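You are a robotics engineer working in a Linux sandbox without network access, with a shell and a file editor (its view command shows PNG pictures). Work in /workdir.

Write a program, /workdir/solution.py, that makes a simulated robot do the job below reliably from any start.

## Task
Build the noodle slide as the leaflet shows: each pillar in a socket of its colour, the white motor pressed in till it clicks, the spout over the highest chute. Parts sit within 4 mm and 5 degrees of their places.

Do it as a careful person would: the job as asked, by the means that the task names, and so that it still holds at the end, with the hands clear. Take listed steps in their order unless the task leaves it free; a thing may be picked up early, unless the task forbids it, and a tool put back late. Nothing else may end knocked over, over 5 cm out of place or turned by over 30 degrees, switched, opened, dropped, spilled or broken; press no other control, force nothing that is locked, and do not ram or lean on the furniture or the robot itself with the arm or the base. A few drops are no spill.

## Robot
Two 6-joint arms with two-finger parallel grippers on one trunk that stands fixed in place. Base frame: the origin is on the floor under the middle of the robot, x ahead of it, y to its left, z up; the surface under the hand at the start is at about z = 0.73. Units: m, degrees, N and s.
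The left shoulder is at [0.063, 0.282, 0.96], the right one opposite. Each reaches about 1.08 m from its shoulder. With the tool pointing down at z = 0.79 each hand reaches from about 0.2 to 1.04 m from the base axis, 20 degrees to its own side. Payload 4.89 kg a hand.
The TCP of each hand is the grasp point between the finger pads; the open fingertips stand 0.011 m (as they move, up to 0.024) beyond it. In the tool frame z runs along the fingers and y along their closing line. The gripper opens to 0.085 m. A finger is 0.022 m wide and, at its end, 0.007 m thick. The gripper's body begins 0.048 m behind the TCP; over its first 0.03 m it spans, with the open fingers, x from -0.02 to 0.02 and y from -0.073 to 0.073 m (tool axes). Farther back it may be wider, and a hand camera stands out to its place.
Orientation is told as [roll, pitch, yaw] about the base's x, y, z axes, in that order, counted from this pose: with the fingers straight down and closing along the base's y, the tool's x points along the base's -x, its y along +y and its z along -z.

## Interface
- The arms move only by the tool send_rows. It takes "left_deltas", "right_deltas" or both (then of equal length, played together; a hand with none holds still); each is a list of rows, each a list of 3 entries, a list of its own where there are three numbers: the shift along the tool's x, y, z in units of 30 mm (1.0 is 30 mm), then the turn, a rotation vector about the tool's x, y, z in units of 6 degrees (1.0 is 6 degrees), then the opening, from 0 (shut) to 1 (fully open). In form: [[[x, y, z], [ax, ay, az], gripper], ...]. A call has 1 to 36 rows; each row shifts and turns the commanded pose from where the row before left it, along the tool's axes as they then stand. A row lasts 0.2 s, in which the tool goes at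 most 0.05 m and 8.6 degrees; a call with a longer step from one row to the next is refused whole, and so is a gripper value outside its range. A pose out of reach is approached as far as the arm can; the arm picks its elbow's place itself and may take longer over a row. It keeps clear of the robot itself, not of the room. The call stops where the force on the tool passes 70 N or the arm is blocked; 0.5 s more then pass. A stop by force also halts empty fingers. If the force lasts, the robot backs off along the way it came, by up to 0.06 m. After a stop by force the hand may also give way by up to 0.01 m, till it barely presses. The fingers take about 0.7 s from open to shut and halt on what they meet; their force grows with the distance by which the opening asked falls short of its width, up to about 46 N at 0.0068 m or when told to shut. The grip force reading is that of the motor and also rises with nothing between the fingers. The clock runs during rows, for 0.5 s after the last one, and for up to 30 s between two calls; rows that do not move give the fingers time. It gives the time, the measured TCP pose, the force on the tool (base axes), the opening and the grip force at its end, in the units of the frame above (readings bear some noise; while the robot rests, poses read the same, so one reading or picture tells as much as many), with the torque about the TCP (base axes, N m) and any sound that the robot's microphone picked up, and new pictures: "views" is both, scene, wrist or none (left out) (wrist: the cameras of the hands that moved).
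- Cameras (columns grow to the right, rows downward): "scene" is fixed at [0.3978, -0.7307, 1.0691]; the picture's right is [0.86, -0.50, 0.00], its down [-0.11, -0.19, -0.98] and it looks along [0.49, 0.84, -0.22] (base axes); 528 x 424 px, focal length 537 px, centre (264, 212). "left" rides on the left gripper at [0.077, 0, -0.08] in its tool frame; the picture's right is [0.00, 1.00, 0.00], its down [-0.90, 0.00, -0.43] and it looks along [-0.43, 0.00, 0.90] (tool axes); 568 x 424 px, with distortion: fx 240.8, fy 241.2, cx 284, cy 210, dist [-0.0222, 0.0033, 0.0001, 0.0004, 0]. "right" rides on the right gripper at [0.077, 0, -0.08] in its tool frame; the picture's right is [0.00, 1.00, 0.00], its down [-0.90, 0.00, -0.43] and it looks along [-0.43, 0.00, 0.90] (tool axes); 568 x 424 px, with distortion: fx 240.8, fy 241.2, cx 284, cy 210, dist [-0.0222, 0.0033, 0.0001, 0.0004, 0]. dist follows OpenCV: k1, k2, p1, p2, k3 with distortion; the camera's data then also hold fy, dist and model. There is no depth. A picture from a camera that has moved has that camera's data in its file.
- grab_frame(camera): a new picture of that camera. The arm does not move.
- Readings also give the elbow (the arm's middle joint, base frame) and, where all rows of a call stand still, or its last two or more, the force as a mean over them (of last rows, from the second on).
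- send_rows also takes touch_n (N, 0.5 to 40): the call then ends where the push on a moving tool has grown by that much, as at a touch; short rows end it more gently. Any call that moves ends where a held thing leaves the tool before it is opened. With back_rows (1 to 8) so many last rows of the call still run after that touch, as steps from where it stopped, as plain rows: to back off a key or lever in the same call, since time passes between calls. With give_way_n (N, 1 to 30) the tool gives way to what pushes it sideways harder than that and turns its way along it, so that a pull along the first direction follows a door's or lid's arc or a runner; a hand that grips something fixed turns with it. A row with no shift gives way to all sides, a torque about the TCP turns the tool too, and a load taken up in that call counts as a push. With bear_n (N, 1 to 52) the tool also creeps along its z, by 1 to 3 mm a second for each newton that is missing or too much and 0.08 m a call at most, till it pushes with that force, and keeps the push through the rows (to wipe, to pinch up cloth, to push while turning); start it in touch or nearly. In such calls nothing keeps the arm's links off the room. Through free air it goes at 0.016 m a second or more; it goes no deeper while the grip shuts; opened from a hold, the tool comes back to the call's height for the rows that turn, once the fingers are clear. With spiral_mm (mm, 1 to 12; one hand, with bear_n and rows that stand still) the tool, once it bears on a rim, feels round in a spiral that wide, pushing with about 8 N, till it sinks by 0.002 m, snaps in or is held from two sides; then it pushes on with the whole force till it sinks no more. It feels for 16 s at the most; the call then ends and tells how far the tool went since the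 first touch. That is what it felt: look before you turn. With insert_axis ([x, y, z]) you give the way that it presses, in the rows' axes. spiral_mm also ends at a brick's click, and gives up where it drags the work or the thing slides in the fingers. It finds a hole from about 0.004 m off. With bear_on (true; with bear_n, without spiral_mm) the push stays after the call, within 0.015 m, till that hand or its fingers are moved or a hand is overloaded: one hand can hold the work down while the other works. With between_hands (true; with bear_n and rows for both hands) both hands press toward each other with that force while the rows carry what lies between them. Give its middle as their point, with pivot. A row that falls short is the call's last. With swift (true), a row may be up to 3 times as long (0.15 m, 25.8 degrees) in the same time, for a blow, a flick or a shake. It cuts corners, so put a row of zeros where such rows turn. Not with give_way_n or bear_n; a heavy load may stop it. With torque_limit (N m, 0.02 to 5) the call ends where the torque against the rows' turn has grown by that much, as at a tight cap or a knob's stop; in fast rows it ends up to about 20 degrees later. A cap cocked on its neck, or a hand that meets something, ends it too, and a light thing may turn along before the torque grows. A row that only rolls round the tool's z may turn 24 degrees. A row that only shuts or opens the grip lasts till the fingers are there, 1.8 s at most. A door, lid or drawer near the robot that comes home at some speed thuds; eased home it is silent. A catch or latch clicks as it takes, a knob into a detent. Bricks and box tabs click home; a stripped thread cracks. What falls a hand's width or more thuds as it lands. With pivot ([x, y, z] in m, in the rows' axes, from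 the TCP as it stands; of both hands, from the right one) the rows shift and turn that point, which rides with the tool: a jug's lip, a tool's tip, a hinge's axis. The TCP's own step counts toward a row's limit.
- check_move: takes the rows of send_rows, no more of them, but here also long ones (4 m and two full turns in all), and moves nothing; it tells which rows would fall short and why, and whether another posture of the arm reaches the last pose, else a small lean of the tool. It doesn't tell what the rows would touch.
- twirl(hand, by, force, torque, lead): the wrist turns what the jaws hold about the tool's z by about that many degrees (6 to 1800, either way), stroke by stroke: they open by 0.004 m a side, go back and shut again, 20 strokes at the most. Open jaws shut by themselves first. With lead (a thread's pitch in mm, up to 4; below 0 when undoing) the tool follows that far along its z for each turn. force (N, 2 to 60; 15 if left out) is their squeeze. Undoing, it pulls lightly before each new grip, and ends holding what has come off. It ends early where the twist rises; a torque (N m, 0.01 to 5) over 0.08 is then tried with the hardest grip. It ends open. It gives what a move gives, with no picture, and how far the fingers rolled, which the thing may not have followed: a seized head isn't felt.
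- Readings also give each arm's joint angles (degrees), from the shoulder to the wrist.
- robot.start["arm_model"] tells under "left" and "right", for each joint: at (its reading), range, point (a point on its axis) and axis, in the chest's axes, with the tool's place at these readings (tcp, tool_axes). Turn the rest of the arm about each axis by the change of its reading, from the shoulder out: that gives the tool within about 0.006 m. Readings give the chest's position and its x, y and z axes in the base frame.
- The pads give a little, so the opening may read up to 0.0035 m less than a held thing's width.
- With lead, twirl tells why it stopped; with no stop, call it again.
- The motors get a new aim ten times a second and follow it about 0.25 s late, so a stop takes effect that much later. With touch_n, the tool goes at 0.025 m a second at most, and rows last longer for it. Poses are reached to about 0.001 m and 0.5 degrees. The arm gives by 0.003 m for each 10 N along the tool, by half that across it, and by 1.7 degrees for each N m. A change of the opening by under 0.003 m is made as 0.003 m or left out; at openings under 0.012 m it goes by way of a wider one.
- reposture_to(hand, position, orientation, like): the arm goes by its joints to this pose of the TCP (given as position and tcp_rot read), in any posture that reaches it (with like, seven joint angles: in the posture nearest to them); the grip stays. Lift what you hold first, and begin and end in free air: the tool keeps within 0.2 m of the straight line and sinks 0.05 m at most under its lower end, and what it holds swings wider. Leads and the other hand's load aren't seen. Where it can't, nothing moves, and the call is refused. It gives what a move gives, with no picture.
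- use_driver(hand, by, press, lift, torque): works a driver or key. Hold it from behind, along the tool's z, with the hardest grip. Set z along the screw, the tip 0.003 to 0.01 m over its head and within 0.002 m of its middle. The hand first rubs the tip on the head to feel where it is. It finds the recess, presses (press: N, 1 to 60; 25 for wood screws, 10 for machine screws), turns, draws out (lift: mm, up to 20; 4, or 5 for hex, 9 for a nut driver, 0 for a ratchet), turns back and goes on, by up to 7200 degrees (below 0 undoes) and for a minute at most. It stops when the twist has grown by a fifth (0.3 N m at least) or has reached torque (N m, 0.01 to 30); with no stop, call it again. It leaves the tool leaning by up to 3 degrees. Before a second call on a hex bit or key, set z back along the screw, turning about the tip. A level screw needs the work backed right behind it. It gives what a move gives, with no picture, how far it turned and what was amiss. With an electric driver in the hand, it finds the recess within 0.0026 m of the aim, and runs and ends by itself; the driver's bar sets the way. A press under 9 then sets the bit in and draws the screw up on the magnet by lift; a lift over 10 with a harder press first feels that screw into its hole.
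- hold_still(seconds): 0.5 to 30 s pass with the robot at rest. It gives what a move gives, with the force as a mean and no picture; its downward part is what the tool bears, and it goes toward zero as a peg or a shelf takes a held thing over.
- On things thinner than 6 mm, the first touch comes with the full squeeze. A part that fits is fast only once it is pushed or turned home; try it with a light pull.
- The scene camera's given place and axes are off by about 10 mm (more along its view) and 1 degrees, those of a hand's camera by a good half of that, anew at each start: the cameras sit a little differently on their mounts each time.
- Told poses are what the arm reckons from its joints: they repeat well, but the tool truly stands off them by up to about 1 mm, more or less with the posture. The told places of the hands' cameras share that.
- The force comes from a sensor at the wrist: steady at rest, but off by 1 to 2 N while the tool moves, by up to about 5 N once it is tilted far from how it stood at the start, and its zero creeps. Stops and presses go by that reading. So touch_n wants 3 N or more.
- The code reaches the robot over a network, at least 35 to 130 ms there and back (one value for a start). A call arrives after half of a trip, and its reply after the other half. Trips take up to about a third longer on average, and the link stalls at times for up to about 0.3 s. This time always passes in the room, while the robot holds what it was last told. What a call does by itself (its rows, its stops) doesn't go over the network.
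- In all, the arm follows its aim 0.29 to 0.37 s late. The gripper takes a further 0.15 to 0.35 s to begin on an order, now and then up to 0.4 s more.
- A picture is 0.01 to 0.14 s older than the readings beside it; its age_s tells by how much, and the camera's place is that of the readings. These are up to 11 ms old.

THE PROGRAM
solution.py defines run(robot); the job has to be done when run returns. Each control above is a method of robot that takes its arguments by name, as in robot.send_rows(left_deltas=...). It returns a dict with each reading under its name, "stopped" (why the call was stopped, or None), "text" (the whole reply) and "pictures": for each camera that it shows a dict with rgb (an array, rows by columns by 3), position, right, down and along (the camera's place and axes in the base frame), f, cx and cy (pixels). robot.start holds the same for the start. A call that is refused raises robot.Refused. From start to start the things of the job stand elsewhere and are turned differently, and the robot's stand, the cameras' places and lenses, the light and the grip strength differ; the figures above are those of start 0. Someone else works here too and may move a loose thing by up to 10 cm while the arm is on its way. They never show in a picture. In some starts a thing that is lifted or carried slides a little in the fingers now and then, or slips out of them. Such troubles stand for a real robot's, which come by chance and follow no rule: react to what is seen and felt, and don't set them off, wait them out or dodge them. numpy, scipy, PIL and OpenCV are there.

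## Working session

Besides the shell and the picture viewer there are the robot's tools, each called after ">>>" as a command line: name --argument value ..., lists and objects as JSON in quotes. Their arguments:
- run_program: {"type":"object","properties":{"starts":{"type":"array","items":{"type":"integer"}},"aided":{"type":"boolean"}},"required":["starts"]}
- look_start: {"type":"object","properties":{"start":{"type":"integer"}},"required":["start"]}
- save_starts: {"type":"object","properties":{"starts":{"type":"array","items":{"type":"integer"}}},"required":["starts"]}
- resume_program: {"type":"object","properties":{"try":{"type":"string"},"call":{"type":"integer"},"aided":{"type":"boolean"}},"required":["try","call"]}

Start 0 reads:
time_s: 0.0
left_position: [0.6126, 0.2982, 1.0745]
left_tcp_rot: [0.0, 0.0, 0.0]
left_contact_force: [0.0, 0.0, 0.0]
left_torque: [0.0, 0.0, 0.0]
left_width: 0.0852
left_grip_force: 0.1
left_joint angles: [-1.3, 8.5, 0.0, 90.9, 99.4, 90.0, -1.3]
left_elbow: [0.1229, 0.4141, 1.3802]
right_position: [0.6132, -0.2279, 1.0513]
right_tcp_rot: [0.0, 0.0, 0.1]
right_contact_force: [0.0, 0.0, 0.0]
right_torque: [0.0, 0.0, 0.0]
right_width: 0.0852
right_grip_force: 0.0
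right_joint angles: [5.9, 11.8, 0.0, 90.4, 102.2, 90.0, 5.9]
right_elbow: [0.146, -0.4041, 1.3761]
chest position: [-0.0, -0.0001, 0.96]
chest axes: [[1.0, -0.0002, 0.0], [0.0002, 1.0, 0.0], [0.0, 0.0, 1.0]]
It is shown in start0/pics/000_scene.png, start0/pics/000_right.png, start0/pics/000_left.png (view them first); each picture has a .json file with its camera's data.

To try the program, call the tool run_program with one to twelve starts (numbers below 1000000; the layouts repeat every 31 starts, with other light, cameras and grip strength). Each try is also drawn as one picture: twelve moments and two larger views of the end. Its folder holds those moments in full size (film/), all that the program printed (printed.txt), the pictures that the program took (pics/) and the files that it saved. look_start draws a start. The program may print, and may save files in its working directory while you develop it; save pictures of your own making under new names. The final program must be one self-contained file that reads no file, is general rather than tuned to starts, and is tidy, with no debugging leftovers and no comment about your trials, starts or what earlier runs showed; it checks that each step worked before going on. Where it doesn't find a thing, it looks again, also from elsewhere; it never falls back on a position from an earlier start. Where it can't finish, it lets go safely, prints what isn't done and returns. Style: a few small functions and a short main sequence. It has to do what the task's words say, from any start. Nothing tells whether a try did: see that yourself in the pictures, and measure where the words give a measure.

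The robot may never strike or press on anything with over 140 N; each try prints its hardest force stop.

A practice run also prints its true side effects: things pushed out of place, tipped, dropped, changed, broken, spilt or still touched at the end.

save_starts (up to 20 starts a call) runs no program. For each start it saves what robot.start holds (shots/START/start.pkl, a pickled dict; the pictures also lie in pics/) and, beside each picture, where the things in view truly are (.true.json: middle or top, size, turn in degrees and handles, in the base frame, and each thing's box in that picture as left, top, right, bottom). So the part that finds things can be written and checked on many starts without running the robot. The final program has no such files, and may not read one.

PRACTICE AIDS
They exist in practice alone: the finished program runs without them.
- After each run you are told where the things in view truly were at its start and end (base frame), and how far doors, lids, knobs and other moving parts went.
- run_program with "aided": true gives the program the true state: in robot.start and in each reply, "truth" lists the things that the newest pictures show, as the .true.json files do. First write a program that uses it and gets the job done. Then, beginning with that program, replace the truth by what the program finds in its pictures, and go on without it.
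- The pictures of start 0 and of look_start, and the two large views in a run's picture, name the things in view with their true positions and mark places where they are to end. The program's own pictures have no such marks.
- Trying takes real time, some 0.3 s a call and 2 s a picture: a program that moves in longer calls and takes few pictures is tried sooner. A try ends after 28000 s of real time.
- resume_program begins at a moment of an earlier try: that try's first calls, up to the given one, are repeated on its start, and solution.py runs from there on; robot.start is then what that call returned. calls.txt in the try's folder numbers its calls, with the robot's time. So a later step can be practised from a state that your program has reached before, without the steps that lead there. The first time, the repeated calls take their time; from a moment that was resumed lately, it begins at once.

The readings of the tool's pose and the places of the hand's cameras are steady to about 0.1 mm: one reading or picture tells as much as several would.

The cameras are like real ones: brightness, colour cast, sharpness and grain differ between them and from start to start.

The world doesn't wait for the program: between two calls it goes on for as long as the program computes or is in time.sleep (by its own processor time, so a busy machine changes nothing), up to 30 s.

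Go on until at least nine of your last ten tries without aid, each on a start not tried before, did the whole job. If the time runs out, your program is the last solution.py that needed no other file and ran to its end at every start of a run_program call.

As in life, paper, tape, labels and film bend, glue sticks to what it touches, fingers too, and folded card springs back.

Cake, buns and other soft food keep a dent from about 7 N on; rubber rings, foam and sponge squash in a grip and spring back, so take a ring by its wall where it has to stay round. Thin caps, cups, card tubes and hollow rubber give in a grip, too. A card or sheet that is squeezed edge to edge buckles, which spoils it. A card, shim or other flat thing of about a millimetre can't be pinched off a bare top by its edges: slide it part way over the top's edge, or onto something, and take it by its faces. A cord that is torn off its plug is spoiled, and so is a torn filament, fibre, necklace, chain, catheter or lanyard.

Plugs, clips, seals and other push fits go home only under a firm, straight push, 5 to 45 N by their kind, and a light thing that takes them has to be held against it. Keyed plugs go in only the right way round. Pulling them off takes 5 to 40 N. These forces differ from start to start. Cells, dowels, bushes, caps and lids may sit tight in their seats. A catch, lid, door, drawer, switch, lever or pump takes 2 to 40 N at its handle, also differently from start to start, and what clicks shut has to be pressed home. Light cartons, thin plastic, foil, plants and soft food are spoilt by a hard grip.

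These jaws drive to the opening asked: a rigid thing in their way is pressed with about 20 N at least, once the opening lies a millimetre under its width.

```bash
cd /workdir; ls -laR . | head -50; cat start0/pics/*.json; nproc; free -g; python3 -c "import cv2, numpy, scipy; print(cv2.__version__, numpy.__version__, scipy.__version__)"; pip list 2>/dev/null
```

```text
.:
total 16
drwxr-xr-x  4 agent agent 4096 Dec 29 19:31 .
drwxr-xr-x 22 root  root  4096 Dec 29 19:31 ..
drwxr-xr-x  2 agent agent 4096 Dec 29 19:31 pics
drwxr-xr-x  3 agent agent 4096 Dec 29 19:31 start0

./pics:
total 8
drwxr-xr-x 2 agent agent 4096 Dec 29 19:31 .
drwxr-xr-x 4 agent agent 4096 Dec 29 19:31 ..

./start0:
total 12
drwxr-xr-x 3 agent agent 4096 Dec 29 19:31 .
drwxr-xr-x 4 agent agent 4096 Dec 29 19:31 ..
drwxr-xr-x 2 agent agent 4096 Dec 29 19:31 pics

./start0/pics:
total 1008
drwxr-xr-x 2 agent agent   4096 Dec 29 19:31 .
drwxr-xr-x 3 agent agent   4096 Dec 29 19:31 ..
-rw-r--r-- 1 agent agent    275 Jan  1  1970 000_left.json
-rw-r--r-- 1 agent agent 309350 Jan  1  1970 000_left.png
-rw-r--r-- 1 agent agent    272 Jan  1  1970 000_right.json
-rw-r--r-- 1 agent agent 351193 Jan  1  1970 000_right.png
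-rw-r--r-- 1 agent agent    199 Jan  1  1970 000_scene.json
-rw-r--r-- 1 agent agent 346711 Jan  1  1970 000_scene.png
{"position": [0.5355, 0.2979, 1.1555], "right": [-0.0005, 1.0, -0.0016], "down": [0.9031, 0.0011, 0.4294], "along": [0.4294, -0.0012, -0.9031], "f": 240.8, "cx": 284.0, "cy": 210.0, "fy": 241.2, "dist": [-0.0222, 0.0033, 0.0001, 0.0004, 0], "model": "radial", "age_s": 0.033}{"position": [0.5357, -0.2276, 1.1305], "right": [-0.0015, 1.0, -0.0013], "down": [0.9029, 0.0019, 0.43], "along": [0.43, -0.0004, -0.9029], "f": 240.8, "cx": 284.0, "cy": 210.0, "fy": 241.2, "dist": [-0.0222, 0.0033, 0.0001, 0.0004, 0], "model": "radial", "age_s": 0.022}{"position": [0.3978, -0.7307, 1.0691], "right": [0.8648, -0.5021, 0.0], "down": [-0.1088, -0.1874, -0.9762], "along": [0.4902, 0.8442, -0.2167], "f": 537.2, "cx": 264.0, "cy": 212.0, "age_s": 0.051}2
               total        used        free      shared  buff/cache   available
Mem:               3           0           3           0           0           3
Swap:              0           0           0
4.12.0 2.3.5 1.16.1
```

View /workdir/start0/pics/000_scene.png

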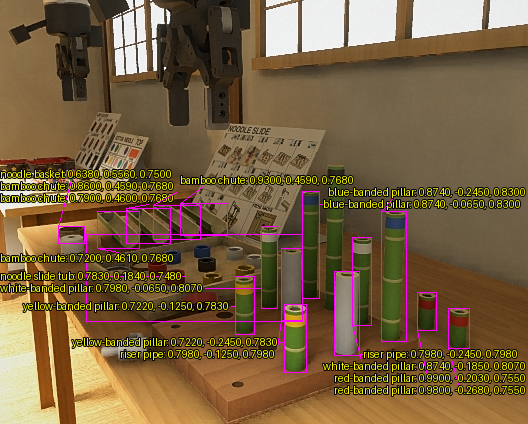

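View /workdir/start0/pics/000_right.png

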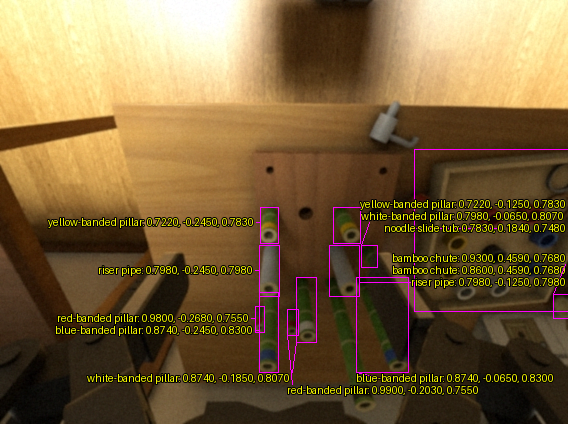

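View /workdir/start0/pics/000_left.png

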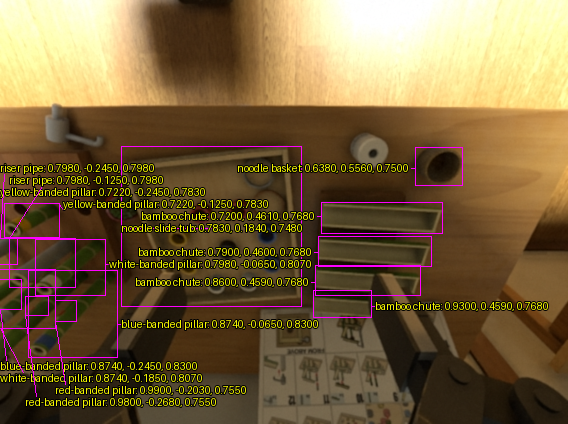

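>>> save_starts --starts '[0,1,2,3,4,5,6,7,8,9,10,11,12,13,14,15,16,17,18,19]'

```text
shots/0: start.pkl, pics/000_scene.true.json, pics/000_right.true.json, pics/000_left.true.json
shots/1: start.pkl, pics/000_scene.true.json, pics/000_right.true.json, pics/000_left.true.json
shots/2: start.pkl, pics/000_scene.true.json, pics/000_right.true.json, pics/000_left.true.json
shots/3: start.pkl, pics/000_scene.true.json, pics/000_right.true.json, pics/000_left.true.json
shots/4: start.pkl, pics/000_scene.true.json, pics/000_right.true.json, pics/000_left.true.json
shots/5: start.pkl, pics/000_scene.true.json, pics/000_right.true.json, pics/000_left.true.json
shots/6: start.pkl, pics/000_scene.true.json, pics/000_right.true.json, pics/000_left.true.json
shots/7: start.pkl, pics/000_scene.true.json, pics/000_right.true.json, pics/000_left.true.json
shots/8: start.pkl, pics/000_scene.true.json, pics/000_right.true.json, pics/000_left.true.json
shots/9: start.pkl, pics/000_scene.true.json, pics/000_right.true.json, pics/000_left.true.json
shots/10: start.pkl, pics/000_scene.true.json, pics/000_right.true.json, pics/000_left.true.json
shots/11: start.pkl, pics/000_scene.true.json, pics/000_right.true.json, pics/000_left.true.json
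shots/12: start.pkl, pics/000_scene.true.json, pics/000_right.true.json, pics/000_left.true.json
shots/13: start.pkl, pics/000_scene.true.json, pics/000_right.true.json, pics/000_left.true.json
shots/14: start.pkl, pics/000_scene.true.json, pics/000_right.true.json, pics/000_left.true.json
shots/15: start.pkl, pics/000_scene.true.json, pics/000_right.true.json, pics/000_left.true.json
shots/16: start.pkl, pics/000_scene.true.json, pics/000_right.true.json, pics/000_left.true.json
shots/17: start.pkl, pics/000_scene.true.json, pics/000_right.true.json, pics/000_left.true.json
shots/18: start.pkl, pics/000_scene.true.json, pics/000_right.true.json, pics/000_left.true.json
shots/19: start.pkl, pics/000_scene.true.json, pics/000_right.true.json, pics/000_left.true.json
```

>>> look_start --start 1

```text
time_s: 0.0
left_position: [0.5491, 0.1131, 1.0407]
left_tcp_rot: [0.0, 0.0, 0.0]
left_contact_force: [0.0, 0.0, 0.0]
left_torque: [0.0, 0.0, 0.0]
left_width: 0.0851
left_grip_force: 0.0
left_joint angles: [18.7, 11.0, 0.0, 92.9, 104.0, 90.0, 18.7]
left_elbow: [0.135, 0.387, 1.377]
right_position: [0.6285, -0.4243, 1.0139]
right_tcp_rot: [0.0, 0.1, 0.0]
right_contact_force: [0.0, 0.0, 0.0]
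right_torque: [0.0, 0.0, 0.0]
right_width: 0.0851
right_grip_force: 0.0
right_joint angles: [-14.1, 10.9, 0.0, 97.1, 107.9, 90.0, -14.1]
right_elbow: [0.139, -0.4329, 1.3769]
chest position: [-0.0003, 0.0002, 0.96]
chest axes: [[1.0, 0.0, 0.0], [0.0, 1.0, 0.0], [0.0, 0.0, 1.0]]
pictures: runs/002_start1/pics/000_scene.png, runs/002_start1/pics/000_right.png, runs/002_start1/pics/000_left.png
```

```bash
cd /workdir; ls shots/0 shots/0/pics; for f in shots/0/pics/*.true.json; do echo $f; cat $f; echo; done; python3 -c "
import pickle
s=pickle.load(open('shots/0/start.pkl','rb'))
for k,v in s.items():
    if k=='pictures':
        for c,p in v.items(): print(c,{a:(b if a!='rgb' else b.shape) for a,b in p.items()})
    else: print(k,':',v)
"
```

```text
shots/0:
pics
start.pkl

shots/0/pics:
000_left.json
000_left.png
000_left.true.json
000_right.json
000_right.png
000_right.true.json
000_scene.json
000_scene.png
000_scene.true.json
shots/0/pics/000_left.true.json
{"time_s": 0.0, "things": [{"name": "noodle slide tub", "centre": [0.783, 0.184, 0.748], "size": [0.316, 0.276, 0.036], "yaw": 6.0, "tilt": 0, "foot_top_z": [0.73, 0.766], "box": [121, 146, 301, 306]}, {"name": "blue-banded pillar", "centre": [0.874, -0.065, 0.83], "size": [0.024, 0.024, 0.191], "yaw": -90.0, "tilt": 0, "foot_top_z": [0.735, 0.926], "box": [28, 270, 117, 357]}, {"name": "blue-banded pillar", "centre": [0.874, -0.245, 0.83], "size": [0.024, 0.024, 0.191], "yaw": -90.0, "tilt": 0, "foot_top_z": [0.735, 0.926], "box": [-9, 279, 21, 309]}, {"name": "bamboo chute", "centre": [0.72, 0.461, 0.768], "size": [0.192, 0.042, 0.063], "yaw": -91.0, "tilt": 0, "foot_top_z": [0.737, 0.8], "box": [321, 202, 442, 233]}, {"name": "white-banded pillar", "centre": [0.798, -0.065, 0.807], "size": [0.024, 0.024, 0.144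], "yaw": -90.0, "tilt": 0, "foot_top_z": [0.735, 0.879], "box": [35, 239, 105, 295]}, {"name": "white-banded pillar", "centre": [0.874, -0.185, 0.807], "size": [0.024, 0.024, 0.144], "yaw": -90.0, "tilt": 0, "foot_top_z": [0.735, 0.879], "box": [-9, 269, 55, 328]}, {"name": "bamboo chute", "centre": [0.79, 0.46, 0.768], "size": [0.192, 0.042, 0.063], "yaw": -91.0, "tilt": 0, "foot_top_z": [0.737, 0.8], "box": [318, 236, 431, 266]}, {"name": "yellow-banded pillar", "centre": [0.722, -0.125, 0.783], "size": [0.024, 0.024, 0.097], "yaw": -90.0, "tilt": 0, "foot_top_z": [0.735, 0.832], "box": [4, 203, 59, 237]}, {"name": "yellow-banded pillar", "centre": [0.722, -0.245, 0.783], "size": [0.024, 0.024, 0.097], "yaw": -90.0, "tilt": 0, "foot_top_z": [0.735, 0.832], "box": [-9, 204, -3, 217]}, {"name": "bamboo chute", "centre": [0.86, 0.459, 0.768], "size": [0.192, 0.042, 0.063], "yaw": -91.0, "tilt": 0, "foot_top_z": [0.737, 0.8], "box": [315, 265, 420, 295]}, {"name": "red-banded pillar", "centre": [0.99, -0.203, 0.755], "size": [0.024, 0.024, 0.05], "yaw": 65.0, "tilt": 0, "foot_top_z": [0.73, 0.78], "box": [55, 300, 76, 321]}, {"name": "red-banded pillar", "centre": [0.98, -0.268, 0.755], "size": [0.024, 0.024, 0.05], "yaw": 67.0, "tilt": 0, "foot_top_z": [0.73, 0.78], "box": [25, 296, 48, 315]}, {"name": "bamboo chute", "centre": [0.93, 0.459, 0.768], "size": [0.192, 0.042, 0.063], "yaw": -91.0, "tilt": 0, "foot_top_z": [0.737, 0.8], "box": [313, 290, 371, 317]}, {"name": "riser pipe", "centre": [0.798, -0.125, 0.798], "size": [0.028, 0.028, 0.122], "yaw": -90.0, "tilt": 0, "foot_top_z": [0.737, 0.859], "box": [9, 238, 75, 287]}, {"name": "riser pipe", "centre": [0.798, -0.245, 0.798], "size": [0.028, 0.028, 0.122], "yaw": -90.0, "tilt": 0, "foot_top_z": [0.737, 0.859], "box":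 [-9, 238, 17, 264]}, {"name": "noodle basket", "centre": [0.638, 0.556, 0.75], "size": [0.058, 0.058, 0.04], "yaw": 35.0, "tilt": 0, "foot_top_z": [0.73, 0.77], "box": [415, 147, 462, 185]}]}
shots/0/pics/000_right.true.json
{"time_s": 0.0, "things": [{"name": "noodle slide tub", "centre": [0.783, 0.184, 0.748], "size": [0.316, 0.276, 0.036], "yaw": 6.0, "tilt": 0, "foot_top_z": [0.73, 0.766], "box": [414, 149, 578, 311]}, {"name": "blue-banded pillar", "centre": [0.874, -0.065, 0.83], "size": [0.024, 0.024, 0.191], "yaw": -90.0, "tilt": 0, "foot_top_z": [0.735, 0.926], "box": [356, 277, 408, 372]}, {"name": "blue-banded pillar", "centre": [0.874, -0.245, 0.83], "size": [0.024, 0.024, 0.191], "yaw": -90.0, "tilt": 0, "foot_top_z": [0.735, 0.926], "box": [259, 292, 278, 372]}, {"name": "bamboo chute", "centre": [0.72, 0.461, 0.768], "size": [0.192, 0.042, 0.063], "yaw": -91.0, "tilt": 0, "foot_top_z": [0.737, 0.8]}, {"name": "white-banded pillar", "centre": [0.798, -0.065, 0.807], "size": [0.024, 0.024, 0.144], "yaw": -90.0, "tilt": 0, "foot_top_z": [0.735, 0.879], "box": [361, 245, 377, 267]}, {"name": "white-banded pillar", "centre": [0.874, -0.185, 0.807], "size": [0.024, 0.024, 0.144], "yaw": -90.0, "tilt": 0, "foot_top_z": [0.735, 0.879], "box": [296, 277, 316, 342]}, {"name": "bamboo chute", "centre": [0.79, 0.46, 0.768], "size": [0.192, 0.042, 0.063], "yaw": -91.0, "tilt": 0, "foot_top_z": [0.737, 0.8]}, {"name": "yellow-banded pillar", "centre": [0.722, -0.125, 0.783], "size": [0.024, 0.024, 0.097], "yaw": -90.0, "tilt": 0, "foot_top_z": [0.735, 0.832], "box": [333, 207, 360, 243]}, {"name": "yellow-banded pillar", "centre": [0.722, -0.245, 0.783], "size": [0.024, 0.024, 0.097], "yaw": -90.0, "tilt": 0, "foot_top_z": [0.735, 0.832], "box": [260, 207, 278, 243]},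 {"name": "bamboo chute", "centre": [0.86, 0.459, 0.768], "size": [0.192, 0.042, 0.063], "yaw": -91.0, "tilt": 0, "foot_top_z": [0.737, 0.8], "box": [570, 270, 578, 290]}, {"name": "red-banded pillar", "centre": [0.99, -0.203, 0.755], "size": [0.024, 0.024, 0.05], "yaw": 65.0, "tilt": 0, "foot_top_z": [0.73, 0.78], "box": [287, 309, 298, 335]}, {"name": "red-banded pillar", "centre": [0.98, -0.268, 0.755], "size": [0.024, 0.024, 0.05], "yaw": 67.0, "tilt": 0, "foot_top_z": [0.73, 0.78], "box": [255, 306, 264, 332]}, {"name": "bamboo chute", "centre": [0.93, 0.459, 0.768], "size": [0.192, 0.042, 0.063], "yaw": -91.0, "tilt": 0, "foot_top_z": [0.737, 0.8], "box": [553, 294, 578, 318]}, {"name": "riser pipe", "centre": [0.798, -0.125, 0.798], "size": [0.028, 0.028, 0.122], "yaw": -90.0, "tilt": 0, "foot_top_z": [0.737, 0.859], "box": [329, 245, 359, 296]}, {"name": "riser pipe", "centre": [0.798, -0.245, 0.798], "size": [0.028, 0.028, 0.122], "yaw": -90.0, "tilt": 0, "foot_top_z": [0.737, 0.859], "box": [259, 245, 279, 296]}, {"name": "noodle basket", "centre": [0.638, 0.556, 0.75], "size": [0.058, 0.058, 0.04], "yaw": 35.0, "tilt": 0, "foot_top_z": [0.73, 0.77]}]}
shots/0/pics/000_scene.true.json
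{"time_s": 0.0, "things": [{"name": "noodle slide tub", "centre": [0.783, 0.184, 0.748], "size": [0.316, 0.276, 0.036], "yaw": 6.0, "tilt": 0, "foot_top_z": [0.73, 0.766], "box": [86, 234, 302, 321]}, {"name": "blue-banded pillar", "centre": [0.874, -0.065, 0.83], "size": [0.024, 0.024, 0.191], "yaw": -90.0, "tilt": 0, "foot_top_z": [0.735, 0.926], "box": [302, 191, 319, 298]}, {"name": "blue-banded pillar", "centre": [0.874, -0.245, 0.83], "size": [0.024, 0.024, 0.191], "yaw": -90.0, "tilt": 0, "foot_top_z": [0.735, 0.926], "box": [381, 211, 406, 341]}, {"name": "bamboo chute", "centre": [0.72, 0.461, 0.768], "size": [0.192, 0.042, 0.063], "yaw": -91.0, "tilt": 0, "foot_top_z": [0.737, 0.8], "box": [97, 211, 139, 248]}, {"name": "white-banded pillar", "centre": [0.798, -0.065, 0.807], "size": [0.024, 0.024, 0.144], "yaw": -90.0, "tilt": 0, "foot_top_z": [0.735, 0.879], "box": [261, 226, 277, 308]}, {"name": "white-banded pillar", "centre": [0.874, -0.185, 0.807], "size": [0.024, 0.024, 0.144], "yaw": -90.0, "tilt": 0, "foot_top_z": [0.735, 0.879], "box": [352, 237, 371, 325]}, {"name": "bamboo chute", "centre": [0.79, 0.46, 0.768], "size": [0.192, 0.042, 0.063], "yaw": -91.0, "tilt": 0, "foot_top_z": [0.737, 0.8], "box": [126, 208, 170, 243]}, {"name": "yellow-banded pillar", "centre": [0.722, -0.125, 0.783], "size": [0.024, 0.024, 0.097], "yaw": -90.0, "tilt": 0, "foot_top_z": [0.735, 0.832], "box": [235, 276, 254, 334]}, {"name": "yellow-banded pillar", "centre": [0.722, -0.245, 0.783], "size": [0.024, 0.024, 0.097], "yaw": -90.0, "tilt": 0, "foot_top_z": [0.735, 0.832], "box": [284, 304, 306, 372]}, {"name": "bamboo chute", "centre": [0.86, 0.459, 0.768], "size": [0.192, 0.042, 0.063], "yaw": -91.0, "tilt": 0, "foot_top_z": [0.737, 0.8], "box": [153, 205, 200, 239]},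 {"name": "red-banded pillar", "centre": [0.99, -0.203, 0.755], "size": [0.024, 0.024, 0.05], "yaw": 65.0, "tilt": 0, "foot_top_z": [0.73, 0.78], "box": [417, 292, 436, 330]}, {"name": "red-banded pillar", "centre": [0.98, -0.268, 0.755], "size": [0.024, 0.024, 0.05], "yaw": 67.0, "tilt": 0, "foot_top_z": [0.73, 0.78], "box": [448, 308, 469, 348]}, {"name": "bamboo chute", "centre": [0.93, 0.459, 0.768], "size": [0.192, 0.042, 0.063], "yaw": -91.0, "tilt": 0, "foot_top_z": [0.737, 0.8], "box": [180, 203, 227, 235]}, {"name": "riser pipe", "centre": [0.798, -0.125, 0.798], "size": [0.028, 0.028, 0.122], "yaw": -90.0, "tilt": 0, "foot_top_z": [0.737, 0.859], "box": [281, 248, 302, 320]}, {"name": "riser pipe", "centre": [0.798, -0.245, 0.798], "size": [0.028, 0.028, 0.122], "yaw": -90.0, "tilt": 0, "foot_top_z": [0.737, 0.859], "box": [334, 271, 359, 355]}, {"name": "noodle basket", "centre": [0.638, 0.556, 0.75], "size": [0.058, 0.058, 0.04], "yaw": 35.0, "tilt": 0, "foot_top_z": [0.73, 0.77], "box": [58, 226, 84, 243]}]}
stopped : None
text : time_s: 0.0
left_position: [0.6126, 0.2982, 1.0745]
left_tcp_rot: [0.0, 0.0, 0.0]
left_contact_force: [0.0, 0.0, 0.0]
left_torque: [0.0, 0.0, 0.0]
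left_width: 0.0852
left_grip_force: 0.1
left_joint angles: [-1.3, 8.5, 0.0, 90.9, 99.4, 90.0, -1.3]
left_elbow: [0.1229, 0.4141, 1.3802]
right_position: [0.6132, -0.2279, 1.0513]
right_tcp_rot: [0.0, 0.0, 0.1]
right_contact_force: [0.0, 0.0, 0.0]
right_torque: [0.0, 0.0, 0.0]
right_width: 0.0852
right_grip_force: 0.0
right_joint angles: [5.9, 11.8, 0.0, 90.4, 102.2, 90.0, 5.9]
right_elbow: [0.146, -0.4041, 1.3761]
chest position: [-0.0, -0.0001, 0.96]
chest axes: [[1.0, -0.0002, 0.0], [0.0002, 1.0, 0.0], [0.0, 0.0, 1.0]]
time_s : 0.0
left_position : [0.6126, 0.2982, 1.0745]
left_tcp_rot : [0.0, 0.0, 0.0]
left_contact_force : [0.0, 0.0, 0.0]
left_torque : [0.0, 0.0, 0.0]
left_width : 0.0852
left_grip_force : 0.1
left_joint angles : [-1.3, 8.5, 0.0, 90.9, 99.4, 90.0, -1.3]
left_elbow : [0.1229, 0.4141, 1.3802]
right_position : [0.6132, -0.2279, 1.0513]
right_tcp_rot : [0.0, 0.0, 0.1]
right_contact_force : [0.0, 0.0, 0.0]
right_torque : [0.0, 0.0, 0.0]
right_width : 0.0852
right_grip_force : 0.0
right_joint angles : [5.9, 11.8, 0.0, 90.4, 102.2, 90.0, 5.9]
right_elbow : [0.146, -0.4041, 1.3761]
chest position : [-0.0, -0.0001, 0.96]
chest axes : [[1.0, -0.0002, 0.0], [0.0002, 1.0, 0.0], [0.0, 0.0, 1.0]]
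scene {'position': array([ 0.3978, -0.7307,  1.0691]), 'right': array([ 0.8648, -0.5021,  0.    ]), 'down': array([-0.1088, -0.1874, -0.9762]), 'along': array([ 0.4902,  0.8442, -0.2167]), 'f': 537.2, 'cx': 264.0, 'cy': 212.0, 'age_s': 0.051, 'rgb': (424, 528, 3)}
right {'position': array([ 0.5357, -0.2276,  1.1305]), 'right': array([-0.0015,  1.    , -0.0013]), 'down': array([0.9029, 0.0019, 0.43  ]), 'along': array([ 4.300e-01, -4.000e-04, -9.029e-01]), 'f': 240.8, 'cx': 284.0, 'cy': 210.0, 'fy': 241.2, 'dist': array([-0.0222,  0.0033,  0.0001,  0.0004,  0.    ]), 'model': 'radial', 'age_s': 0.022, 'rgb': (424, 568, 3)}
left {'position': array([0.5355, 0.2979, 1.1555]), 'right': array([-5.0e-04,  1.0e+00, -1.6e-03]), 'down': array([0.9031, 0.0011, 0.4294]), 'along': array([ 0.4294, -0.0012, -0.9031]), 'f': 240.8, 'cx': 284.0, 'cy': 210.0, 'fy': 241.2, 'dist': array([-0.0222,  0.0033,  0.0001,  0.0004,  0.    ]), 'model': 'radial', 'age_s': 0.033, 'rgb': (424, 568, 3)}
arm_model : {'left': {'at': [-1.29, 8.49, 0.0, 90.89, 99.38, 89.98, -1.27], 'range': [[-170.0, 170.0], [-95.0, 112.0], [0.0, 0.0], [2.0, 164.0], [-66.0, 273.0], [-170.0, 170.0], [-175.0, 175.0]], 'point': [[0.06, 0.42, 0.0], [0.0631, 0.282, 0.0], [0.0631, 0.282, 0.0], [0.1229, 0.4144, 0.4203], [0.5096, 0.4231, 0.3564], [0.5124, 0.2962, 0.3564], [0.6124, 0.2984, 0.2564]], 'axis': [[0.0, 0.0, -1.0], [-0.0225, 0.9997, 0.0], [0.0, 0.0, 0.0], [-0.0225, 0.9997, 0.0], [0.0225, -0.9997, 0.0], [0.9997, 0.0225, -0.0001], [0.0001, 0.0003, 1.0]], 'slides': [False, False, False, False, False, False, False], 'tcp': [0.6124, 0.2983, 0.1144], 'tool_axes': [[-1.0, -0.0003, 0.0001], [-0.0003, 1.0, -0.0003], [-0.0001, -0.0003, -1.0]]}, 'right': {'at': [5.95, 11.79, 0.0, 90.37, 102.19, 90.0, 5.88], 'range': [[-170.0, 170.0],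 [-95.0, 112.0], [0.0, 0.0], [2.0, 164.0], [-66.0, 273.0], [-170.0, 170.0], [-175.0, 175.0]], 'point': [[0.06, -0.42, 0.0], [0.0457, -0.2827, 0.0], [0.0457, -0.2827, 0.0], [0.1457, -0.404, 0.416], [0.5268, -0.3643, 0.3335], [0.5137, -0.238, 0.3335], [0.6132, -0.2276, 0.2335]], 'axis': [[0.0, 0.0, 1.0], [-0.1036, 0.9946, 0.0], [0.0, 0.0, 0.0], [-0.1036, 0.9946, 0.0], [0.1036, -0.9946, 0.0], [-0.9946, -0.1036, -0.0005], [0.0005, 0.0001, -1.0]], 'slides': [False, False, False, False, False, False, False], 'tcp': [0.6132, -0.2276, 0.0915], 'tool_axes': [[-1.0, -0.0012, -0.0005], [-0.0012, 1.0, 0.0001], [0.0005, 0.0001, -1.0]]}}
```

View /workdir/runs/002_start1/pics/000_scene.png

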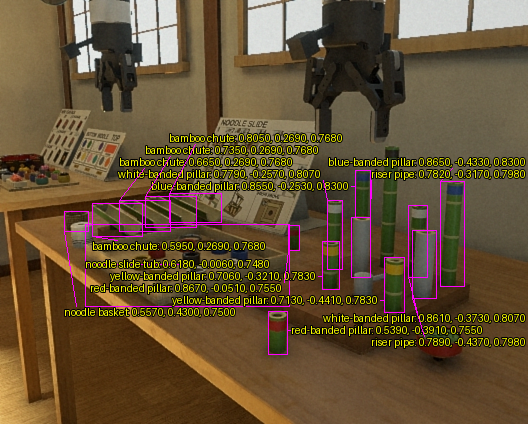

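```bash
cd /workdir; mkdir -p v; python3 -c "
import cv2,numpy as np
for c in ['scene','left','right']:
    im=cv2.imread(f'shots/0/pics/000_{c}.png')
    cv2.imwrite(f'v/s0_{c}.png',cv2.resize(im,None,fx=3,fy=3,interpolation=cv2.INTER_CUBIC))
ims=[cv2.imread(f'shots/{i}/pics/000_scene.png') for i in range(1,13)]
cv2.imwrite('v/m1.png',np.vstack([np.hstack(ims[i*4:i*4+4]) for i in range(3)]))
"
```

```text
(no output)
```

View /workdir/v/s0_scene.png

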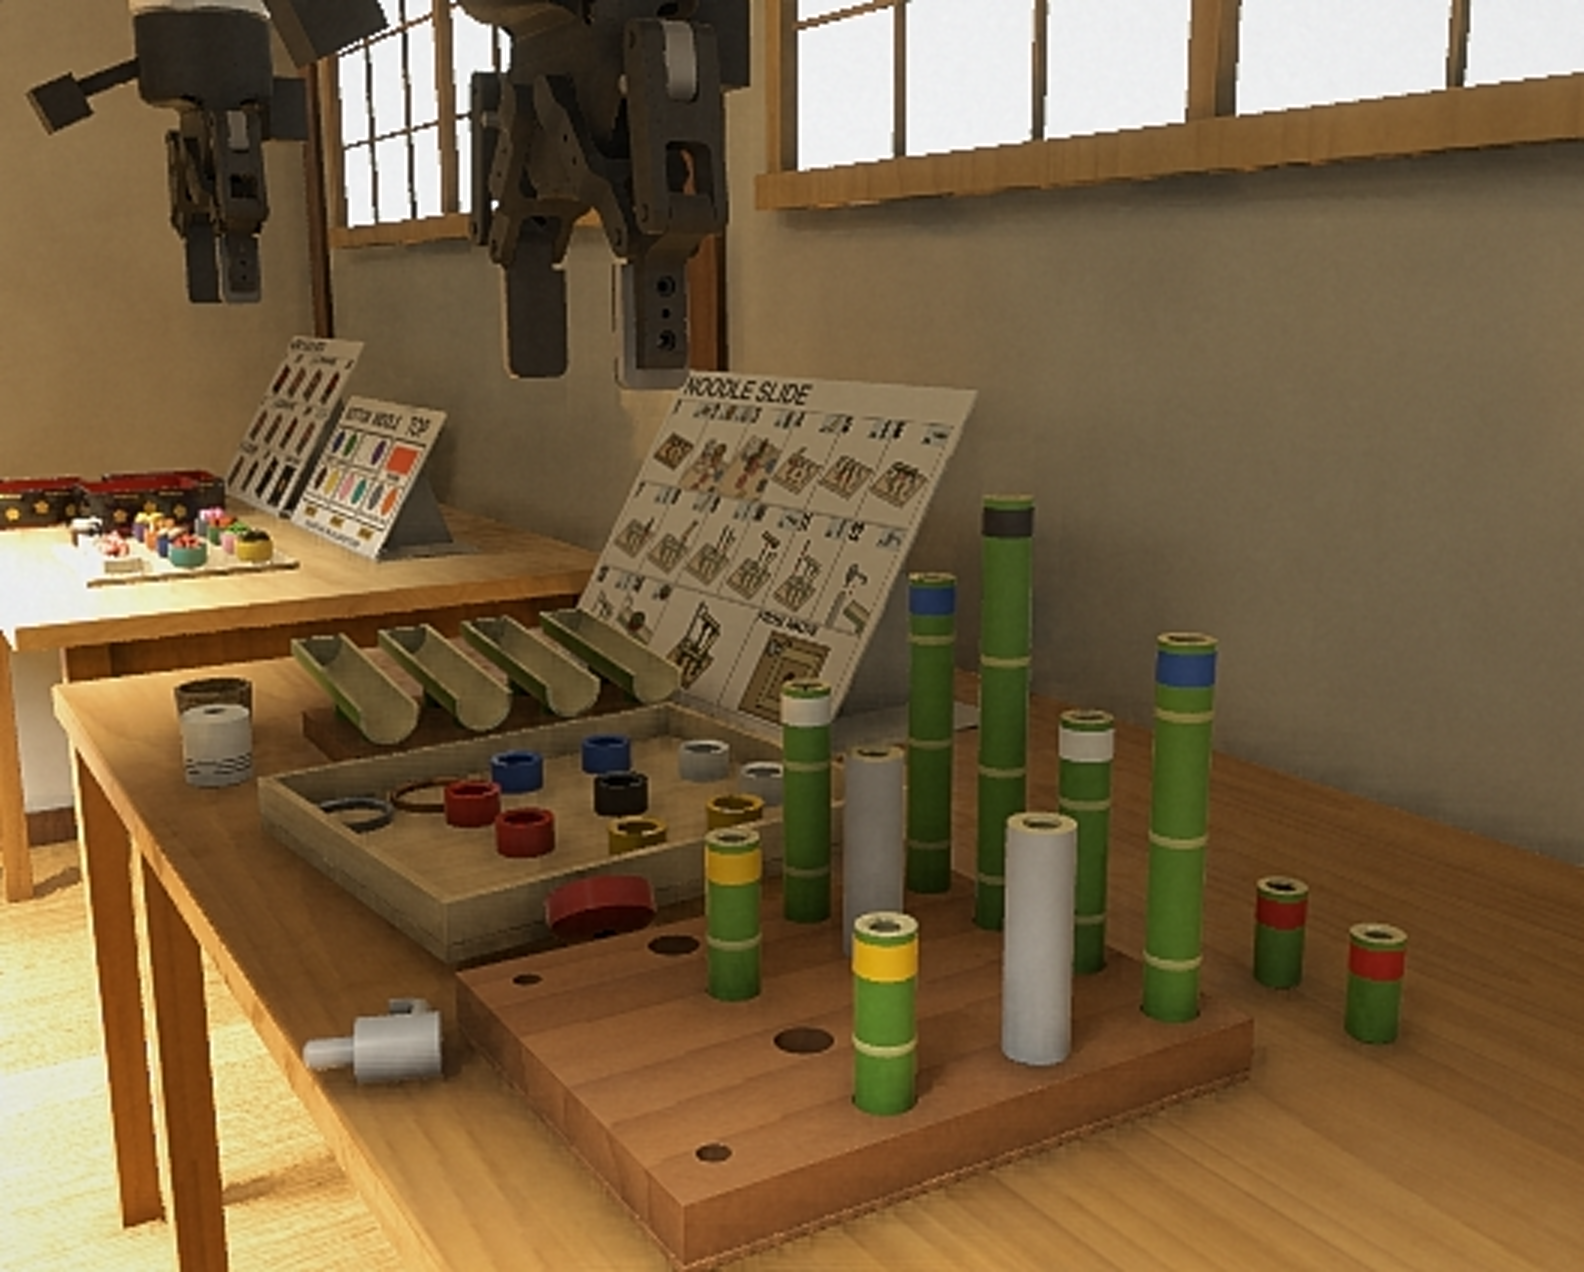

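View /workdir/v/s0_left.png

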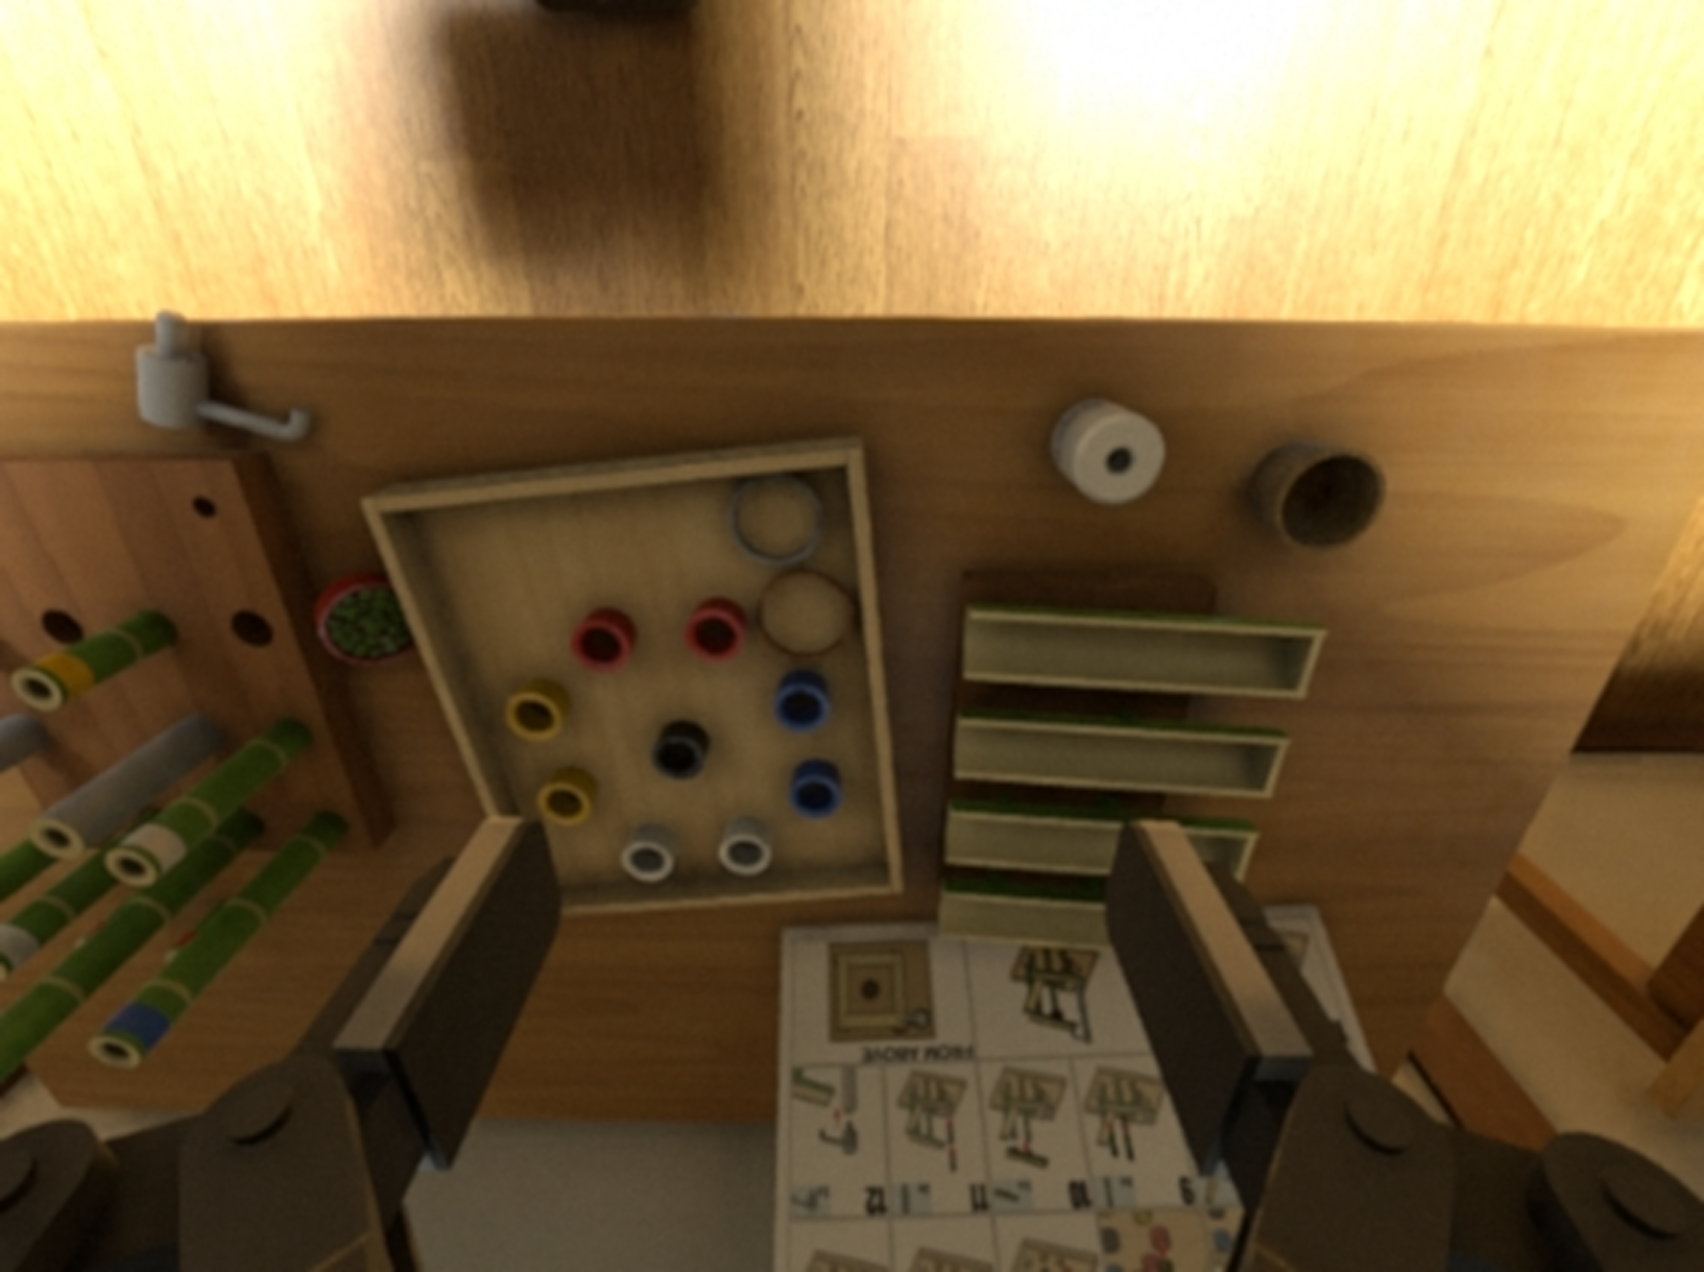

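View /workdir/v/m1.png

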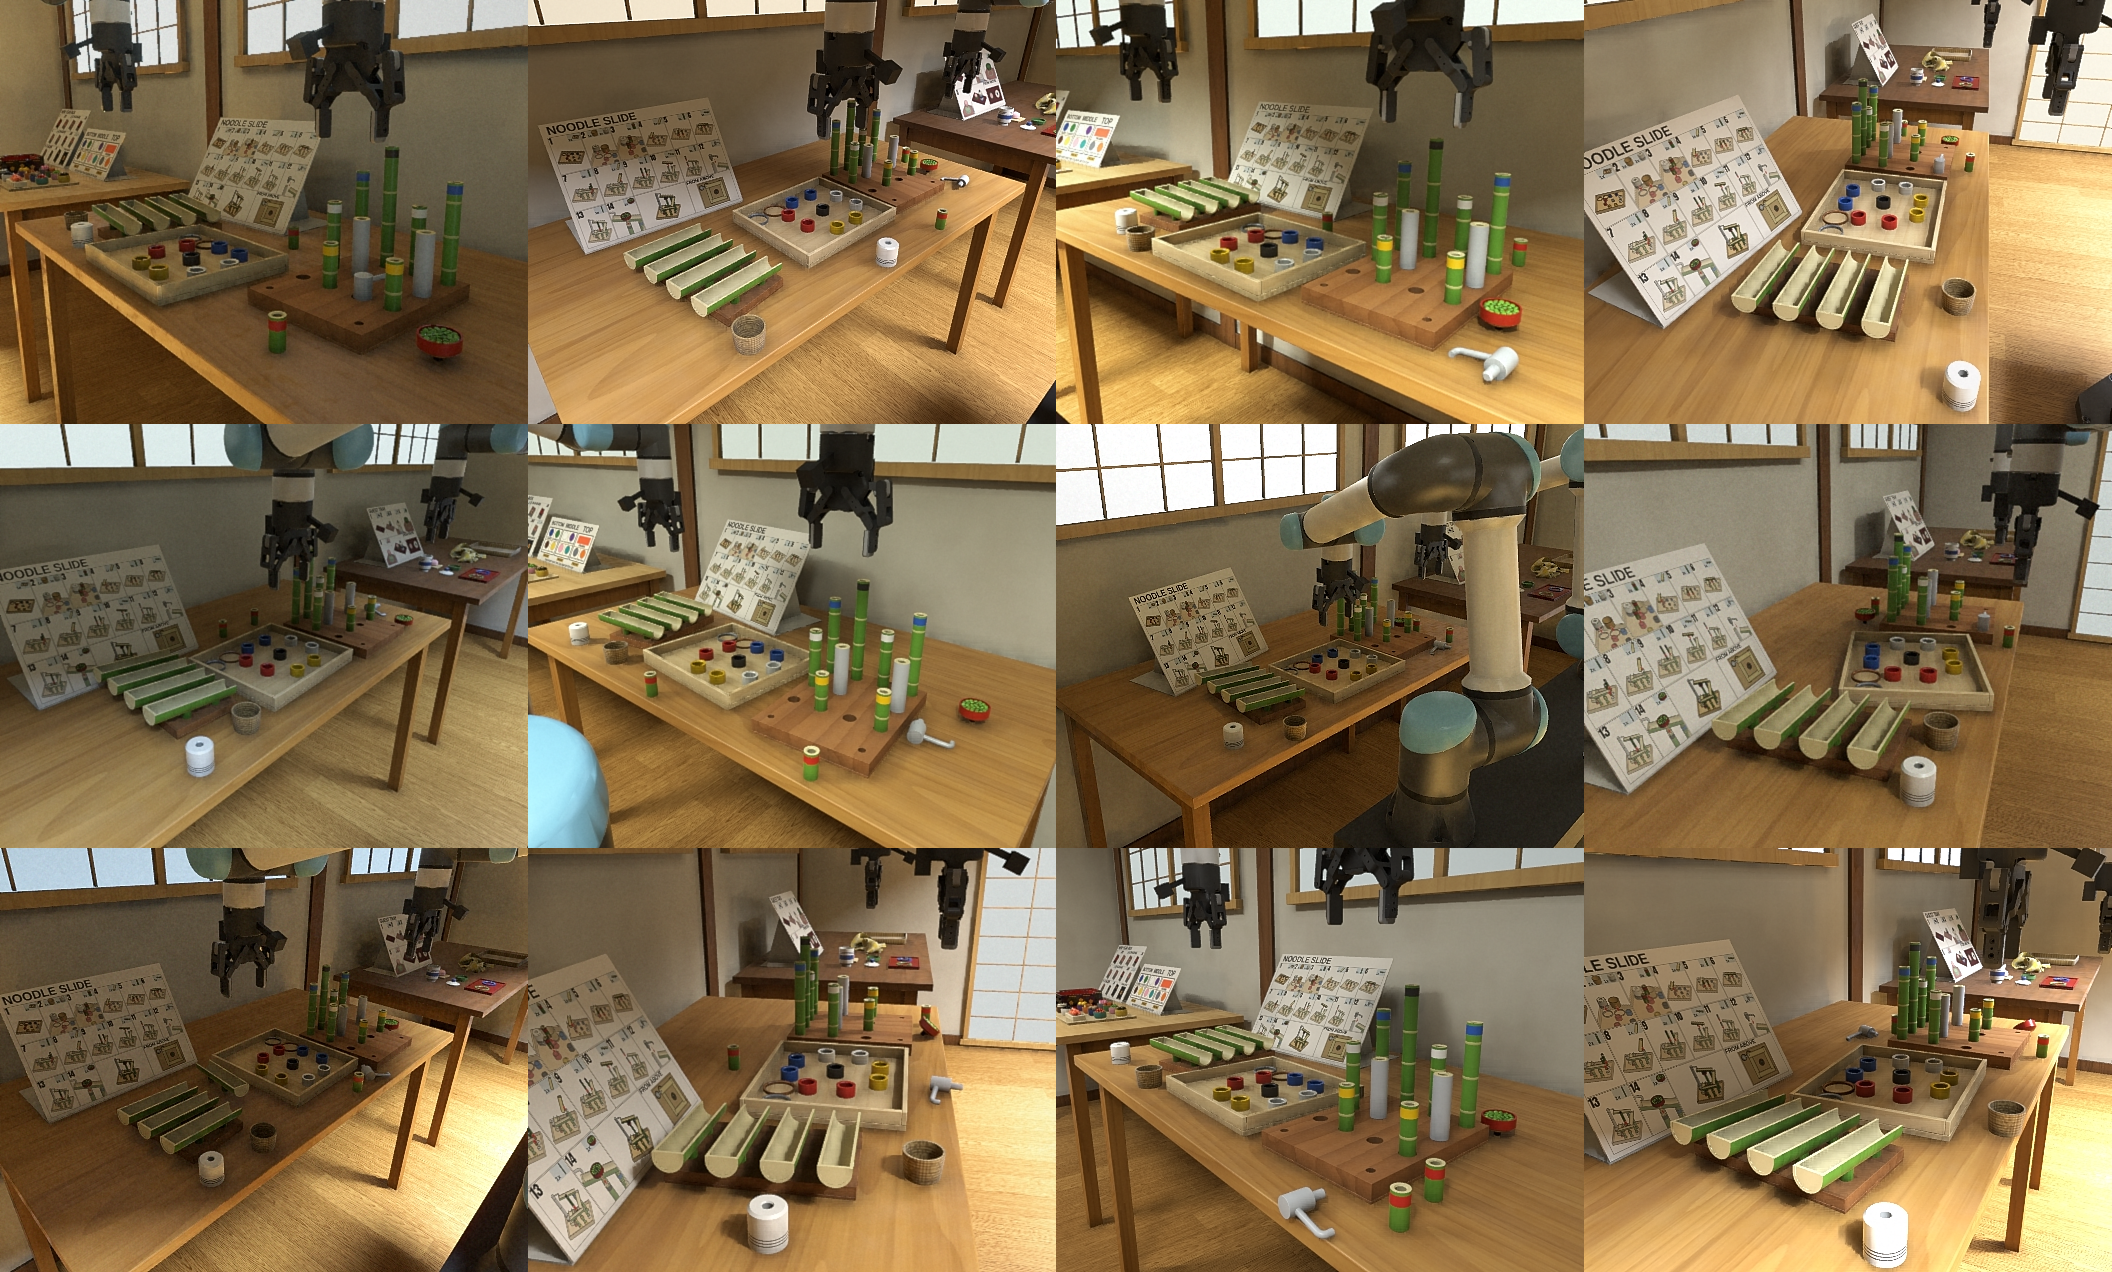

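>>> save_starts --starts '[20,21,22,23,24,25,26,27,28,29,30,31,32]'

```text
shots/20: start.pkl, pics/000_scene.true.json, pics/000_right.true.json, pics/000_left.true.json
shots/21: start.pkl, pics/000_scene.true.json, pics/000_right.true.json, pics/000_left.true.json
shots/22: start.pkl, pics/000_scene.true.json, pics/000_right.true.json, pics/000_left.true.json
shots/23: start.pkl, pics/000_scene.true.json, pics/000_right.true.json, pics/000_left.true.json
shots/24: start.pkl, pics/000_scene.true.json, pics/000_right.true.json, pics/000_left.true.json
shots/25: start.pkl, pics/000_scene.true.json, pics/000_right.true.json, pics/000_left.true.json
shots/26: start.pkl, pics/000_scene.true.json, pics/000_right.true.json, pics/000_left.true.json
shots/27: start.pkl, pics/000_scene.true.json, pics/000_right.true.json, pics/000_left.true.json
shots/28: start.pkl, pics/000_scene.true.json, pics/000_right.true.json, pics/000_left.true.json
shots/29: start.pkl, pics/000_scene.true.json, pics/000_right.true.json, pics/000_left.true.json
shots/30: start.pkl, pics/000_scene.true.json, pics/000_right.true.json, pics/000_left.true.json
shots/31: start.pkl, pics/000_scene.true.json, pics/000_right.true.json, pics/000_left.true.json
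shots/32: start.pkl, pics/000_scene.true.json, pics/000_right.true.json, pics/000_left.true.json
```

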